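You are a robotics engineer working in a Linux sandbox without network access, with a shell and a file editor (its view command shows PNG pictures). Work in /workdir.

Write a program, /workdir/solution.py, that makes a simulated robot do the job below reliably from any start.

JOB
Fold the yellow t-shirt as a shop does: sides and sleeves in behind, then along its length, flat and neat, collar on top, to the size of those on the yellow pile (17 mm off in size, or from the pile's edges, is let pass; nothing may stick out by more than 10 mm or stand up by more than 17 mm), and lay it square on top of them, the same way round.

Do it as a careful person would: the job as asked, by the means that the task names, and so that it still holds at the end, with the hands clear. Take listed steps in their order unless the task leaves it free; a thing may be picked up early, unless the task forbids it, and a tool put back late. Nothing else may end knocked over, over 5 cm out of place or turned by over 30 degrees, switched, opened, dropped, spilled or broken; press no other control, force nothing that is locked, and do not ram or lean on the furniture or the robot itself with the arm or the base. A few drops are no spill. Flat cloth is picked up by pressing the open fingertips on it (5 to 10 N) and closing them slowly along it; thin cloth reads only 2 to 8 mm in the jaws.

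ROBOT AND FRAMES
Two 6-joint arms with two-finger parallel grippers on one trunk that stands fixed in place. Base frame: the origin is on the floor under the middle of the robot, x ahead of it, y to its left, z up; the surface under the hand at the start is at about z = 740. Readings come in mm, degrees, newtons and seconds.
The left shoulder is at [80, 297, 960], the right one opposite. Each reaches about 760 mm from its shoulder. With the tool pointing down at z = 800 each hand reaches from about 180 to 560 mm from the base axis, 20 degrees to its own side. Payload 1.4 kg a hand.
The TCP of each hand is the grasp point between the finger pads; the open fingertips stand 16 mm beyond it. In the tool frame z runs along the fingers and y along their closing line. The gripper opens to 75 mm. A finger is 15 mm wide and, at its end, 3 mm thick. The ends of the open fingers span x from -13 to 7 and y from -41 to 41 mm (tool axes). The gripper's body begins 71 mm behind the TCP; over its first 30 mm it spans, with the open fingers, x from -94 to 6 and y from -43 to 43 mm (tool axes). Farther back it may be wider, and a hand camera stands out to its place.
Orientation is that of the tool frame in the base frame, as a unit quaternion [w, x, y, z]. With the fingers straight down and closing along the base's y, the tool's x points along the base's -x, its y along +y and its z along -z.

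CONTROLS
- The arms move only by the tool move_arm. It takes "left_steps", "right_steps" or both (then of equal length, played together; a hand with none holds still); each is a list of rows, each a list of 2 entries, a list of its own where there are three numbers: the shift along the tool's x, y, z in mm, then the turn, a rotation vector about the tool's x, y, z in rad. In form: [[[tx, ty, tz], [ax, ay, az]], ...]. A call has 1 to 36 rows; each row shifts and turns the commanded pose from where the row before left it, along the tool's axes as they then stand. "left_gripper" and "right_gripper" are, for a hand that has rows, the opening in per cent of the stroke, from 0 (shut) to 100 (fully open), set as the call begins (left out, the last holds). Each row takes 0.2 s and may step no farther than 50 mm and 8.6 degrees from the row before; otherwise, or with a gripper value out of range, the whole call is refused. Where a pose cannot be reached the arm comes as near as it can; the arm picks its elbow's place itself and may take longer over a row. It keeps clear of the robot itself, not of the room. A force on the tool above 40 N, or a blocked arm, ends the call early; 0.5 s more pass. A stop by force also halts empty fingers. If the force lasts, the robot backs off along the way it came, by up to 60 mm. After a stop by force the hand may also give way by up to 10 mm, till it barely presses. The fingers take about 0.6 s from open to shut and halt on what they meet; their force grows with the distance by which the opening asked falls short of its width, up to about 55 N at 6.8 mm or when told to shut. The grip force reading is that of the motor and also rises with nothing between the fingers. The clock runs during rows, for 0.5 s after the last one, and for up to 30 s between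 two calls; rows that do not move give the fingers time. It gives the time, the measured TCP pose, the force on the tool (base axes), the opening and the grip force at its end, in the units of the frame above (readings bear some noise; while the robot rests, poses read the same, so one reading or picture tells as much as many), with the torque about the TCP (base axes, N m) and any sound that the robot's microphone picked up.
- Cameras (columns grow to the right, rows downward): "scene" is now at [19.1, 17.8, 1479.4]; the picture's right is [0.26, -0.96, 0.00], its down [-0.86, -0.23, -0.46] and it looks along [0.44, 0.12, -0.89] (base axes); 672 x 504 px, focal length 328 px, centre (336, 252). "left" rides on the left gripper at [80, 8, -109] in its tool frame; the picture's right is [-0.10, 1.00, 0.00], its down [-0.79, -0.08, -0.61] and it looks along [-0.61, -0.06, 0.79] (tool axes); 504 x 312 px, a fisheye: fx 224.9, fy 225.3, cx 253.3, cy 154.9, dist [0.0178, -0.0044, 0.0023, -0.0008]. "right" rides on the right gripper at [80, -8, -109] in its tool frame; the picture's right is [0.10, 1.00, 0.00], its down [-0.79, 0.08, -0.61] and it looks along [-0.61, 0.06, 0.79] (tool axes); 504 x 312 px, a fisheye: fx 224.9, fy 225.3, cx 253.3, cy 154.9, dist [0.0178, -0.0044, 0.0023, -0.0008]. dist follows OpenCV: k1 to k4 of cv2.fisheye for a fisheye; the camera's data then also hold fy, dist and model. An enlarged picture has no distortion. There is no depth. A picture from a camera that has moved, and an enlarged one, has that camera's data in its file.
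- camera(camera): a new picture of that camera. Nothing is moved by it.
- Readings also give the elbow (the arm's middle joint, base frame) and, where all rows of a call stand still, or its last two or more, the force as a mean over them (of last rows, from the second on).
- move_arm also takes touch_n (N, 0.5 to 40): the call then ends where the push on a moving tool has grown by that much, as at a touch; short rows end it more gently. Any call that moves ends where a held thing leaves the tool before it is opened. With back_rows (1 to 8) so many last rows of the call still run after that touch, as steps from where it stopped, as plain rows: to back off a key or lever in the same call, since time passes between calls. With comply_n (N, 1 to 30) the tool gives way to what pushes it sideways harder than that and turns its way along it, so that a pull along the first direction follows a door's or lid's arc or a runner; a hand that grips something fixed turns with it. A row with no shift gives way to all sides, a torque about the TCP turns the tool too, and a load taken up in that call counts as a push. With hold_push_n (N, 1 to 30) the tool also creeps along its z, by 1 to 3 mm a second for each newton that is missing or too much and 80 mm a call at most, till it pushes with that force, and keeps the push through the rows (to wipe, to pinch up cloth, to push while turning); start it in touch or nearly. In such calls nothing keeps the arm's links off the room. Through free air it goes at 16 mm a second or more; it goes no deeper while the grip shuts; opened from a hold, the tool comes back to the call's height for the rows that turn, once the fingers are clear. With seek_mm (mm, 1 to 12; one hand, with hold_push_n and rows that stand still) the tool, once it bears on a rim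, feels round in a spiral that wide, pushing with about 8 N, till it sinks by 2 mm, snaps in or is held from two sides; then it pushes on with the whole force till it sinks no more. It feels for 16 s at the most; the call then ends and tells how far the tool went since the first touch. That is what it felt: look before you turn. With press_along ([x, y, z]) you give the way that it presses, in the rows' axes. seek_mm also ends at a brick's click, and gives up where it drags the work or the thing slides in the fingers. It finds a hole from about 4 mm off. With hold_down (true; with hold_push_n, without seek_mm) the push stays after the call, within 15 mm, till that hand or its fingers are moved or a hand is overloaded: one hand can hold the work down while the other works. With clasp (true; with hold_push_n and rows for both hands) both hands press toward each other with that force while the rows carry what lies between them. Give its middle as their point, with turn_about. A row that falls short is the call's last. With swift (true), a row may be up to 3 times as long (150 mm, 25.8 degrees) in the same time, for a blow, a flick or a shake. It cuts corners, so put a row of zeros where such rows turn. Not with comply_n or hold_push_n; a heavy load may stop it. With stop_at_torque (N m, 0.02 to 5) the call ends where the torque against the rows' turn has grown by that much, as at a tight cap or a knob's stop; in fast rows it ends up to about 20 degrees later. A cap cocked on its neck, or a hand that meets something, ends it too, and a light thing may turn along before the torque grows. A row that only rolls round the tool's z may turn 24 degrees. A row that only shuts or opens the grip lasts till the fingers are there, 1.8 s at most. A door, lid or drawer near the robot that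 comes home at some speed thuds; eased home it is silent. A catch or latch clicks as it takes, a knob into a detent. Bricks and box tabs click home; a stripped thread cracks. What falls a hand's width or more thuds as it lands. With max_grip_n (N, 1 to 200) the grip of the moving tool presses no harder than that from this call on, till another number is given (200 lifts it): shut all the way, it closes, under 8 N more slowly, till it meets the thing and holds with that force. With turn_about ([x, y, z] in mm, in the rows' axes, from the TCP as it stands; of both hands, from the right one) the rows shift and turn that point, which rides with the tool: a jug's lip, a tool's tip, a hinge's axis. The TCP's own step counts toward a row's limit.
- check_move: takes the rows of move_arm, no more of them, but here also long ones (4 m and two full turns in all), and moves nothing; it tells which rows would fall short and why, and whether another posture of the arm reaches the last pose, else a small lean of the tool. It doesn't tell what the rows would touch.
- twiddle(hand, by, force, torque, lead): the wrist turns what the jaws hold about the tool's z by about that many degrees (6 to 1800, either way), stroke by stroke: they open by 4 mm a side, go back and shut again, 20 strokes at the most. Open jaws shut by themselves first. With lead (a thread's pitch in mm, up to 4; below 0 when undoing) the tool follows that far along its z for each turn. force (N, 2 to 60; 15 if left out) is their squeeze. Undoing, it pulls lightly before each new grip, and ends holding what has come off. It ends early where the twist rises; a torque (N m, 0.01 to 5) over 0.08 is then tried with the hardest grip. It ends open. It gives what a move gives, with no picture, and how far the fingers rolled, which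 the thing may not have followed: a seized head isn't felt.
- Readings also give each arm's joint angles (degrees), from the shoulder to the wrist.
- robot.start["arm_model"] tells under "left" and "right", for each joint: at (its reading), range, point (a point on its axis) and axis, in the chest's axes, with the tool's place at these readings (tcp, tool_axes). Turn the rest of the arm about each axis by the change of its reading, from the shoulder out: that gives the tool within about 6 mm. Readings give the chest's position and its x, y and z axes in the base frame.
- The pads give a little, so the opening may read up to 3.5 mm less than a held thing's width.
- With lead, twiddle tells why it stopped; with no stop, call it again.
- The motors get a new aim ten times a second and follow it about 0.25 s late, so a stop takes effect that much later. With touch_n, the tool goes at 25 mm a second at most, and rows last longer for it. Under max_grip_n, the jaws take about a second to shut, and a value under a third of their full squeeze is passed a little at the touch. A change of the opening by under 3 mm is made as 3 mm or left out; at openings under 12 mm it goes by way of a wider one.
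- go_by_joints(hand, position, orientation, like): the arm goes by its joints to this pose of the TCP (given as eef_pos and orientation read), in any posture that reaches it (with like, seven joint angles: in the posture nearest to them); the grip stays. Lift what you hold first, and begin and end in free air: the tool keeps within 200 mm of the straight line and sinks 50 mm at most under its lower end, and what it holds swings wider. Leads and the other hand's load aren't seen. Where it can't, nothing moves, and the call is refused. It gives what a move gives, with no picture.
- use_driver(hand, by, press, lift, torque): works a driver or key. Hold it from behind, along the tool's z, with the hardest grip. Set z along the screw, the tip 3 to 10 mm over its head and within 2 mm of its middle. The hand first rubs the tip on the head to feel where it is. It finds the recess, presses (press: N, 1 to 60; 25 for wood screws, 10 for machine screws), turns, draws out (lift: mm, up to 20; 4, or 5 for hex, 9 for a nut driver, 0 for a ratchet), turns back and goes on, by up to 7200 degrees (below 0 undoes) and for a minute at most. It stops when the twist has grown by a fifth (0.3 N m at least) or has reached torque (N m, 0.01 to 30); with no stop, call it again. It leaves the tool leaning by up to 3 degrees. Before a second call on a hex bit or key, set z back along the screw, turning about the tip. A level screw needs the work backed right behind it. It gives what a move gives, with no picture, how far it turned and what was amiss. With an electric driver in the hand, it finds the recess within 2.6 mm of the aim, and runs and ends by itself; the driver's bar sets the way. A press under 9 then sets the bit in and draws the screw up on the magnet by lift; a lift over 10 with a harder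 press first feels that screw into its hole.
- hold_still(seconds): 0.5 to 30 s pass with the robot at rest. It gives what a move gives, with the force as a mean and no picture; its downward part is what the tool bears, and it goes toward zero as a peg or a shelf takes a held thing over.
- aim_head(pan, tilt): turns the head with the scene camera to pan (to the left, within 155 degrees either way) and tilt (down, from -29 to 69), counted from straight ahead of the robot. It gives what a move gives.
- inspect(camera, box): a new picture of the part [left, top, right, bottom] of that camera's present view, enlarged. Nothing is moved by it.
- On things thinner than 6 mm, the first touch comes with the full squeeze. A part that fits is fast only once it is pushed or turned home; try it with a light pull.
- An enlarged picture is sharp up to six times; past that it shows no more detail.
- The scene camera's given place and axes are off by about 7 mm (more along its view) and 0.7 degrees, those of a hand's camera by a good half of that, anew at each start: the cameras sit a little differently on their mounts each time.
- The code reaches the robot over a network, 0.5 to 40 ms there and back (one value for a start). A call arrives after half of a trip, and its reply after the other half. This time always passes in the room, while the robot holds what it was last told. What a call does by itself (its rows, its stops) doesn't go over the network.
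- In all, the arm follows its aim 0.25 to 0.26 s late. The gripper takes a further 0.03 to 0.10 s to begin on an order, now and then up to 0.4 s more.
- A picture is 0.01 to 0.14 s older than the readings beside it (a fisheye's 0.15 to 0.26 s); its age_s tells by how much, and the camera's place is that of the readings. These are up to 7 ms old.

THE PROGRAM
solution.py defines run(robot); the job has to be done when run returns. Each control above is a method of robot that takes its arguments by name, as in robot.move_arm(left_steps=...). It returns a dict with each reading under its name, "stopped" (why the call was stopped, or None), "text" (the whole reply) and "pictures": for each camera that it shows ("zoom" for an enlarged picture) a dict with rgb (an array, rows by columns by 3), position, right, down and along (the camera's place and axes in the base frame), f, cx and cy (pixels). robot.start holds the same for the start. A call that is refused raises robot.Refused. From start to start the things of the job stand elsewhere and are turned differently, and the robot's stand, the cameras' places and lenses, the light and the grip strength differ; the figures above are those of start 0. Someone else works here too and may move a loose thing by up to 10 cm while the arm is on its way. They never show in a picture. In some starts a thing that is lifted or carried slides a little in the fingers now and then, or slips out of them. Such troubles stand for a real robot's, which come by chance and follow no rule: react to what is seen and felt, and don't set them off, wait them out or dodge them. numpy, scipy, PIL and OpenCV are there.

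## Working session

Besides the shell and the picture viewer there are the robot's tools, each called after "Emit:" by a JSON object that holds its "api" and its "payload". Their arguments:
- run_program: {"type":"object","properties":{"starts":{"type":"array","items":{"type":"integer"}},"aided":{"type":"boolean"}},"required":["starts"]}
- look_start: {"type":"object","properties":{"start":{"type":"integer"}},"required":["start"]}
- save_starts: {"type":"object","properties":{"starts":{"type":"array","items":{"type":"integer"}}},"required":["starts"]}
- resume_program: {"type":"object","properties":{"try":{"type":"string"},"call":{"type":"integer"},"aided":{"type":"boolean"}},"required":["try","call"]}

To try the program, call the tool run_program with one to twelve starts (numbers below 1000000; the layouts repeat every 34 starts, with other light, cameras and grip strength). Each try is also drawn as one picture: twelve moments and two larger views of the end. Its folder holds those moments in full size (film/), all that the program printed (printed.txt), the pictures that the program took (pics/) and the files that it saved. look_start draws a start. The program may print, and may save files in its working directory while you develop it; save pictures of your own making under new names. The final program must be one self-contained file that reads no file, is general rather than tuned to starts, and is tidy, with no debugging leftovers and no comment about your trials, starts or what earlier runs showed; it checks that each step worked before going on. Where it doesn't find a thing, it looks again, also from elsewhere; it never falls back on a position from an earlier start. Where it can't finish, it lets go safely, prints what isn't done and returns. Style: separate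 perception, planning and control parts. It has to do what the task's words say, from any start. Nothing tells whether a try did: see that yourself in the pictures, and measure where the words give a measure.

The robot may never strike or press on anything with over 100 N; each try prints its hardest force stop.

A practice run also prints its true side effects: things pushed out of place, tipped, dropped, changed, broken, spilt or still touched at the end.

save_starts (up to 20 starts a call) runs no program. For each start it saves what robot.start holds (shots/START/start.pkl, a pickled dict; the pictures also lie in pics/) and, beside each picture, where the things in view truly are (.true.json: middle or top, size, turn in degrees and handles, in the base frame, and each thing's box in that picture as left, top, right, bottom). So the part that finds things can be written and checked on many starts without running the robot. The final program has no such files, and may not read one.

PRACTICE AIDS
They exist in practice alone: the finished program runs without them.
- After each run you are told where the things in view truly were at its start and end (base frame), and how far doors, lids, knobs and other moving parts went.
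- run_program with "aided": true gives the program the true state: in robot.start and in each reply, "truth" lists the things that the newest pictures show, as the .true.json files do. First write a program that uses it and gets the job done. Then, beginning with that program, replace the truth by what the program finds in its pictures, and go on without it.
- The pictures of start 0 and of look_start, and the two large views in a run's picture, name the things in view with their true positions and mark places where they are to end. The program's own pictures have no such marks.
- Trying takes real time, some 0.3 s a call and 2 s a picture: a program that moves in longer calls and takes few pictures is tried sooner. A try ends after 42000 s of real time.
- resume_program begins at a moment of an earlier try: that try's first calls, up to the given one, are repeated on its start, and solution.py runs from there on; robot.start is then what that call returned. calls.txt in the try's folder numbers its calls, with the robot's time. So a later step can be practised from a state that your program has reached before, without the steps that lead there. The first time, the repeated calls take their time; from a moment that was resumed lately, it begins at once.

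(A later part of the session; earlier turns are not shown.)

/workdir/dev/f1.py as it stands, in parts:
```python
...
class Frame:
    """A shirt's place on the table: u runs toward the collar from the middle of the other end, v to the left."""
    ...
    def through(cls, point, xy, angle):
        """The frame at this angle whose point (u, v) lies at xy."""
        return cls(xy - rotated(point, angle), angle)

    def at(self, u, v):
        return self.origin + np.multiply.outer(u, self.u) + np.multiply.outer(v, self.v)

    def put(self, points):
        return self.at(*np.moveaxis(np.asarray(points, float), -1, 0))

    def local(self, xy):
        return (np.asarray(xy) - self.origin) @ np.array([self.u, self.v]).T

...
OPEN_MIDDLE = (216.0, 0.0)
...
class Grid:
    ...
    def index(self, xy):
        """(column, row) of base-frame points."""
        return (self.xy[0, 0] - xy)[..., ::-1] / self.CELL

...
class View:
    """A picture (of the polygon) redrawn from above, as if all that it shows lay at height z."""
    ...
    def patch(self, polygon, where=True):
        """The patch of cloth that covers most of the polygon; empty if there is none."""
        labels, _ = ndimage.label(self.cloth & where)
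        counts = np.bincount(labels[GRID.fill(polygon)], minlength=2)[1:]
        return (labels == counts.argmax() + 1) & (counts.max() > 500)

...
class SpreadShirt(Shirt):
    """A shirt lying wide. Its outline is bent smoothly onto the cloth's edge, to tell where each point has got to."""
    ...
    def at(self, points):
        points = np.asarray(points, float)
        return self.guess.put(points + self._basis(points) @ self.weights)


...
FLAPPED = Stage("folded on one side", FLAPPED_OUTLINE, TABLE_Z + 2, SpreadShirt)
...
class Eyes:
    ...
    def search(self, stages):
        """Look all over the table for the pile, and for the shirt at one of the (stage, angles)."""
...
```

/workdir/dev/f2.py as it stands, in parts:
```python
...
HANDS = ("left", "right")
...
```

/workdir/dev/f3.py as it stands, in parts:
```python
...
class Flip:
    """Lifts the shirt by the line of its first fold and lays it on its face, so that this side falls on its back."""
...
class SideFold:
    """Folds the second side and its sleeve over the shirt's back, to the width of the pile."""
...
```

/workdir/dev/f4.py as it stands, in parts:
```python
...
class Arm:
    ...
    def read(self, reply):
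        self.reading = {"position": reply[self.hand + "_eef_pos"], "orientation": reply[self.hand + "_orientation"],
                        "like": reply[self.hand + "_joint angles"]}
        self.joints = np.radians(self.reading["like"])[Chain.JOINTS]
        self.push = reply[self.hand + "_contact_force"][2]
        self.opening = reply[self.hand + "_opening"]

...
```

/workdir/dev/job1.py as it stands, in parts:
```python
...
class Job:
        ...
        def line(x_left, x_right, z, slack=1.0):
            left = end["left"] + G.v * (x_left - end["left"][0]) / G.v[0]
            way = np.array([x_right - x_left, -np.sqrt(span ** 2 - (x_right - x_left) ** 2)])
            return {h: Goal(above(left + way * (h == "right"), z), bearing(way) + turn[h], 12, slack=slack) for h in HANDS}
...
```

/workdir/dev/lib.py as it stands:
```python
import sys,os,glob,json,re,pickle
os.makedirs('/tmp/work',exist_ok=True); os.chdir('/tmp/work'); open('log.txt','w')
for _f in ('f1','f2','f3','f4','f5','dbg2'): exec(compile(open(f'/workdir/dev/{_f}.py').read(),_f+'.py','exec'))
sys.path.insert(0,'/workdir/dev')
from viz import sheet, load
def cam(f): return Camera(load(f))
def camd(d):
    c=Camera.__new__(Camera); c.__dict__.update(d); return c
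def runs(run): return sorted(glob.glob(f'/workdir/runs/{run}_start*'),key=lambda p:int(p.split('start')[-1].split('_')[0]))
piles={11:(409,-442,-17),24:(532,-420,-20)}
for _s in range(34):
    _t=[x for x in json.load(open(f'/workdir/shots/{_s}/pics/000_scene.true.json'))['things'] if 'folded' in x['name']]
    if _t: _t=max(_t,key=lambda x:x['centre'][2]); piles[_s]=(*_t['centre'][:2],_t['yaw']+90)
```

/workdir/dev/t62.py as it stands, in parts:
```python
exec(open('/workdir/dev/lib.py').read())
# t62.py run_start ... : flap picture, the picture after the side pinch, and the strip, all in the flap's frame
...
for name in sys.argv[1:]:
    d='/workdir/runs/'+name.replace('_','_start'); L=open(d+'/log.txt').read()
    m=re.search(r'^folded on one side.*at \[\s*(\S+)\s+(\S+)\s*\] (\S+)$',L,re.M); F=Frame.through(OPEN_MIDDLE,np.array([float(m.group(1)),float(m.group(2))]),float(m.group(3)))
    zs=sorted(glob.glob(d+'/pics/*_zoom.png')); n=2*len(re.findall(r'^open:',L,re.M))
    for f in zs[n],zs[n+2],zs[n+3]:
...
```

View /tmp/a.png

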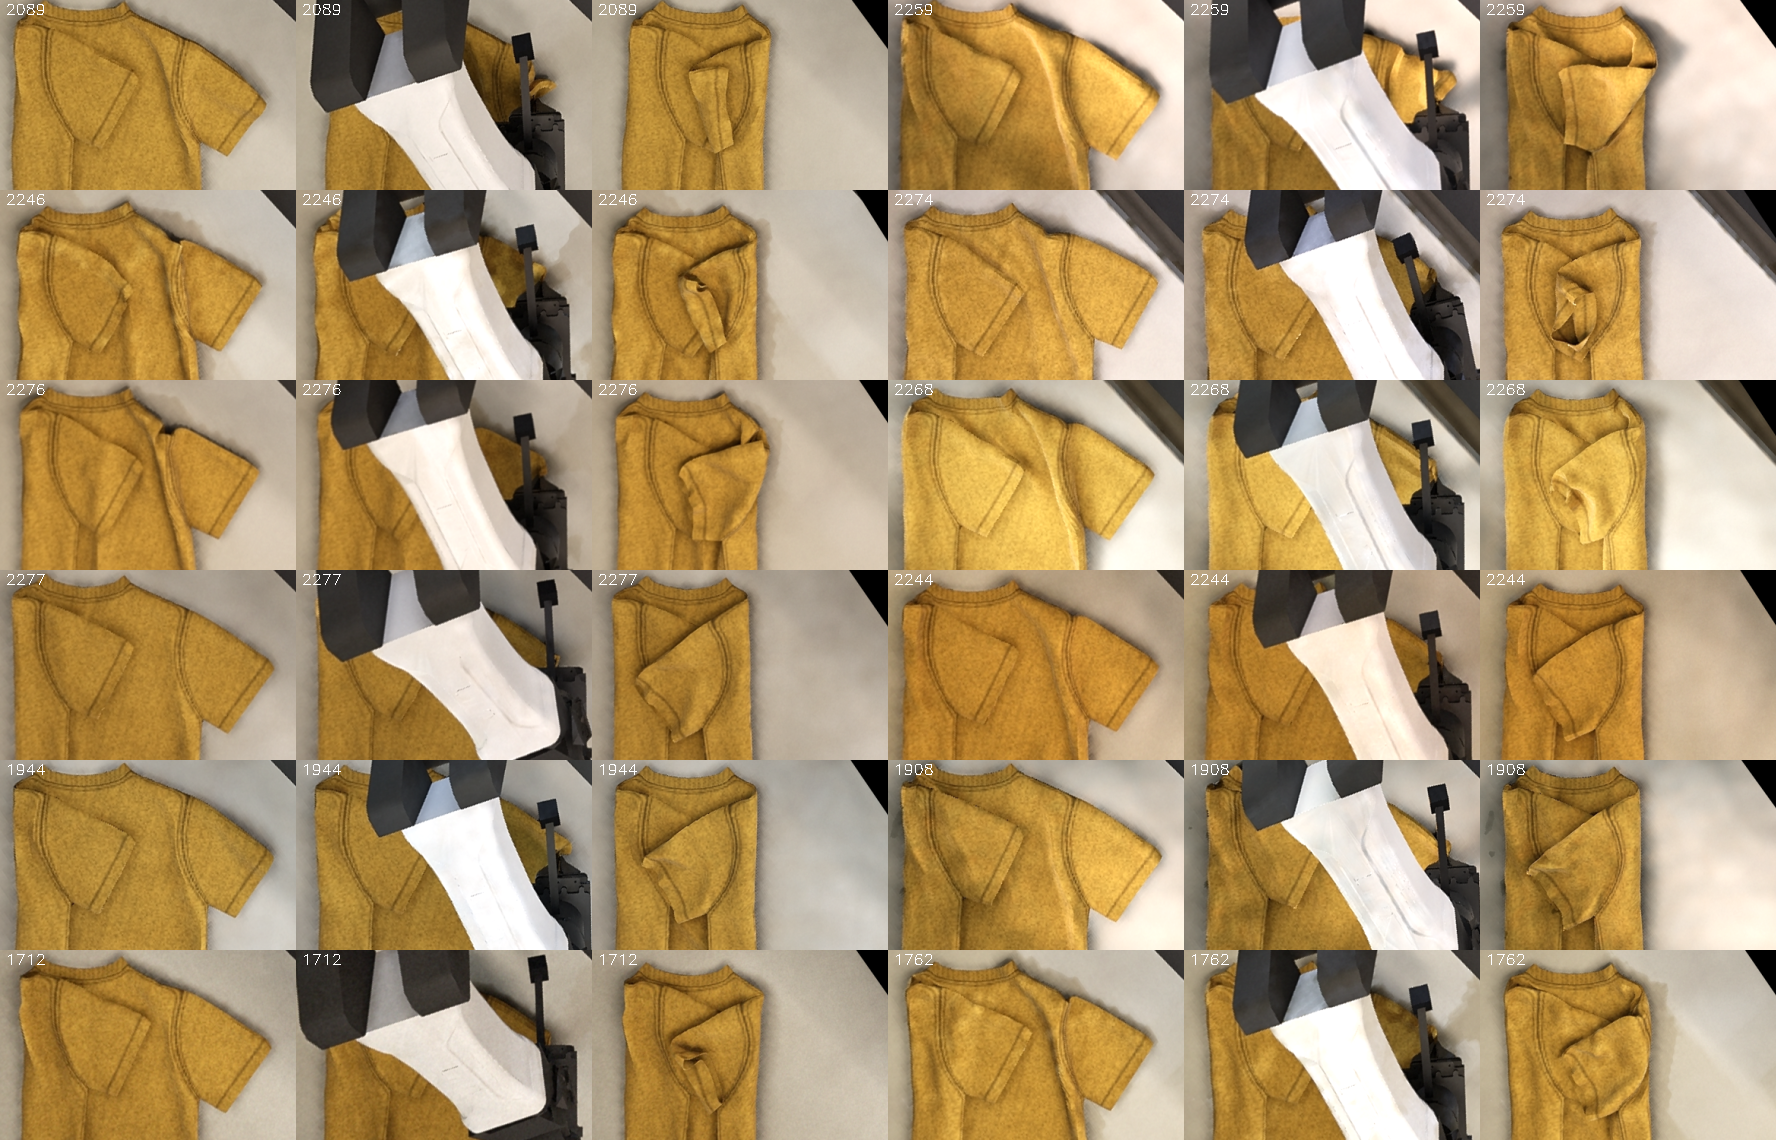

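```bash
cd /workdir/dev; cat > t63.py <<'EOF'
exec(open('/workdir/dev/lib.py').read())
import ast
def keep(*a,**k): pass
out=[]
for d in sum([runs(r) for r in sys.argv[1:]],[]):
    if d[-4:] in ('1170','1200','1413'): continue
    L=open(d+'/log.txt').read()
    m=re.search(r'^folded on one side.*at \[\s*(\S+)\s+(\S+)\s*\] (\S+)$',L,re.M); F=Frame.through(OPEN_MIDDLE,np.array([float(m.group(1)),float(m.group(2))]),float(m.group(3)))
    zs=sorted(glob.glob(d+'/pics/*_zoom.png')); n=2*len(re.findall(r'^open:',L,re.M))
    v=View(cam(zs[n]),FLAPPED.z); S=SpreadShirt(FLAPPED,v,v.patch(F.put(FLAPPED.outline)),Flip.end); p=SideFold(S)
    R={h:-p.line.local(S.at(p.RIM[h]))[1] for h in HANDS}; U=p.line.local(S.at(p.RIM['right']))[0]
    arm=-p.line.local(S.at((259,-165)))[1]
    m=re.search(r'^folded on both sides: at \[\s*(\S+)\s+(\S+)\s*\] (\S+).*left \[(.*?)\] right \[(.*?)\]',L,re.M); G=Frame([float(m.group(1)),float(m.group(2))],float(m.group(3)))
    T=[l for l in L[:m.start()].split('\n') if 'TRUTH' in l][-1]; own=np.array(ast.literal_eval(T.split('own ')[1]),float); loc=G.local(own[:,:2]); 
    w=np.array(m.group(4).split(),float)-np.array(m.group(5).split(),float)
    mid=loc[:2,1].mean()
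    out.append((R['right'],f"{d[-4:]} R {R['right']:.0f} u {U:.0f} armpit {arm:.0f} hem {R['left']:.0f} -> tip {loc[3].round()} z {own[3,2]-740:.0f} top {int(T.split()[2])-740} widths {w[[0,2,4,6,7,8]]} miss {'MISSED' in L[L.index('folded on one side'):m.start()]}"))
for _,s in sorted(out): print(s)
EOF
python3 t63.py 030 031 032 033
```

```text
1873 R 113 u 303 armpit 33 hem 49 -> tip [301.  20.] z 21 top 34 widths [183. 184. 183. 180. 181. 183.] miss False
2276 R 114 u 319 armpit 36 hem 43 -> tip [341. -10.] z 24 top 35 widths [169. 179. 183. 179. 184. 198.] miss False
1154 R 116 u 317 armpit 33 hem 37 -> tip [346.   5.] z 21 top 33 widths [164. 163. 175. 176. 178. 188.] miss False
1762 R 120 u 319 armpit 40 hem 51 -> tip [320.   2.] z 24 top 34 widths [184. 179. 183. 181. 184. 189.] miss False
2246 R 123 u 317 armpit 45 hem 63 -> tip [344. -22.] z 36 top 38 widths [188. 188. 191. 187. 187. 188.] miss False
1777 R 124 u 312 armpit 41 hem 54 -> tip [308.  14.] z 30 top 30 widths [170. 174. 181. 176. 175. 177.] miss False
1829 R 124 u 331 armpit 42 hem 57 -> tip [337.  31.] z 33 top 33 widths [178. 175. 177. 176. 178. 179.] miss False
2264 R 128 u 318 armpit 46 hem 65 -> tip [333.  24.] z 19 top 28 widths [194. 193. 186. 183. 183. 189.] miss False
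1309 R 128 u 323 armpit 43 hem 56 -> tip [345.  28.] z 24 top 30 widths [184. 185. 184. 179. 179. 178.] miss False
1712 R 129 u 315 armpit 43 hem 48 -> tip [337.  12.] z 38 top 38 widths [163. 160. 170. 171. 173. 180.] miss False
1430 R 129 u 324 armpit 46 hem 65 -> tip [345.  43.] z 17 top 31 widths [188. 183. 185. 184. 184. 184.] miss False
1516 R 129 u 308 armpit 54 hem 62 -> tip [327.  15.] z 11 top 37 widths [162. 177. 179. 180. 181. 183.] miss False
2269 R 129 u 308 armpit 46 hem 47 -> tip [305.  39.] z 31 top 33 widths [167. 169. 171. 168. 171. 176.] miss False
1331 R 130 u 307 armpit 52 hem 49 -> tip [327.  26.] z 29 top 29 widths [176. 184. 176. 175. 176. 176.] miss False
1231 R 130 u 304 armpit 46 hem 50 -> tip [299.  38.] z 18 top 29 widths [182. 188. 185. 180. 179. 181.] miss False
1837 R 131 u 321 armpit 48 hem 49 -> tip [338.  46.] z 20 top 28 widths [167. 176. 180. 178. 178. 181.] miss False
1118 R 131 u 324 armpit 50 hem 62 -> tip [332.  31.] z 25 top 29 widths [184. 182. 182. 178. 177. 177.] miss False
2198 R 132 u 303 armpit 50 hem 57 -> tip [305.  47.] z 20 top 28 widths [173. 178. 174. 171. 177. 179.] miss False
1630 R 132 u 324 armpit 49 hem 51 -> tip [341.  30.] z 18 top 26 widths [173. 178. 183. 180. 183. 188.] miss False
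1980 R 132 u 331 armpit 51 hem 62 -> tip [345.  42.] z 24 top 28 widths [179. 185. 188. 183. 184. 184.] miss False
1676 R 133 u 322 armpit 48 hem 66 -> tip [346.  38.] z 26 top 34 widths [180. 185. 182. 174. 172. 177.] miss False
2268 R 133 u 316 armpit 49 hem 59 -> tip [320.  12.] z 20 top 30 widths [176. 180. 183. 181. 181. 185.] miss False
2265 R 134 u 305 armpit 52 hem 42 -> tip [310.  29.] z 20 top 31 widths [167. 169. 178. 182. 182. 183.] miss False
1040 R 134 u 320 armpit 50 hem 68 -> tip [338.  29.] z 20 top 37 widths [193. 194. 188. 182. 181. 180.] miss False
1258 R 135 u 316 armpit 50 hem 61 -> tip [343.  17.] z 41 top 44 widths [189. 190. 181. 176. 176. 174.] miss False
1658 R 136 u 311 armpit 50 hem 63 -> tip [321.  56.] z 24 top 37 widths [159. 171. 174. 173. 172. 173.] miss False
2274 R 137 u 323 armpit 59 hem 67 -> tip [335. -35.] z 36 top 40 widths [178. 181. 182. 176. 176. 175.] miss False
1078 R 137 u 316 armpit 52 hem 49 -> tip [332.  41.] z 22 top 30 widths [174. 181. 186. 184. 181. 182.] miss False
2163 R 137 u 318 armpit 51 hem 55 -> tip [347.  33.] z 18 top 28 widths [174. 179. 179. 180. 182. 188.] miss False
2089 R 137 u 310 armpit 55 hem 57 -> tip [379. -30.] z 20 top 31 widths [178. 183. 183. 180. 179. 181.] miss True
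2273 R 138 u 306 armpit 55 hem 44 -> tip [312.  46.] z 26 top 35 widths [179. 176. 178. 176. 175. 174.] miss False
2244 R 139 u 315 armpit 55 hem 63 -> tip [308.  48.] z 19 top 26 widths [186. 180. 186. 180. 178. 176.] miss False
1554 R 139 u 321 armpit 55 hem 62 -> tip [333.  45.] z 22 top 26 widths [179. 180. 183. 178. 177. 179.] miss False
1594 R 142 u 316 armpit 58 hem 66 -> tip [309.  50.] z 29 top 29 widths [172. 174. 174. 172. 171. 174.] miss False
1908 R 142 u 315 armpit 55 hem 58 -> tip [307.  39.] z 27 top 27 widths [178. 180. 180. 175. 175. 177.] miss False
2259 R 143 u 316 armpit 58 hem 74 -> tip [376.   6.] z 22 top 35 widths [175. 177. 177. 174. 176. 189.] miss True
1481 R 144 u 317 armpit 58 hem 64 -> tip [300.  55.] z 22 top 25 widths [184. 185. 182. 175. 173. 172.] miss False
2277 R 144 u 310 armpit 56 hem 54 -> tip [313.  51.] z 19 top 24 widths [186. 182. 181. 177. 177. 176.] miss False
2126 R 145 u 320 armpit 63 hem 75 -> tip [311.  42.] z 19 top 30 widths [190. 187. 185. 180. 178. 177.] miss False
2233 R 145 u 312 armpit 61 hem 62 -> tip [345.  32.] z 29 top 33 widths [188. 185. 180. 179. 180. 182.] miss False
1944 R 145 u 314 armpit 64 hem 67 -> tip [336.  44.] z 24 top 24 widths [184. 180. 182. 179. 182. 185.] miss False
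2017 R 145 u 307 armpit 63 hem 55 -> tip [328.  34.] z 29 top 43 widths [170. 177. 178. 176. 177. 178.] miss False
1376 R 145 u 324 armpit 59 hem 63 -> tip [336.  39.] z 26 top 35 widths [186. 184. 178. 175. 175. 177.] miss False
2275 R 146 u 316 armpit 61 hem 62 -> tip [320.  38.] z 11 top 34 widths [186. 189. 186. 183. 183. 188.] miss False
2053 R 153 u 301 armpit 68 hem 62 -> tip [323.  18.] z 31 top 39 widths [180. 180. 175. 171. 172. 170.] miss False
```

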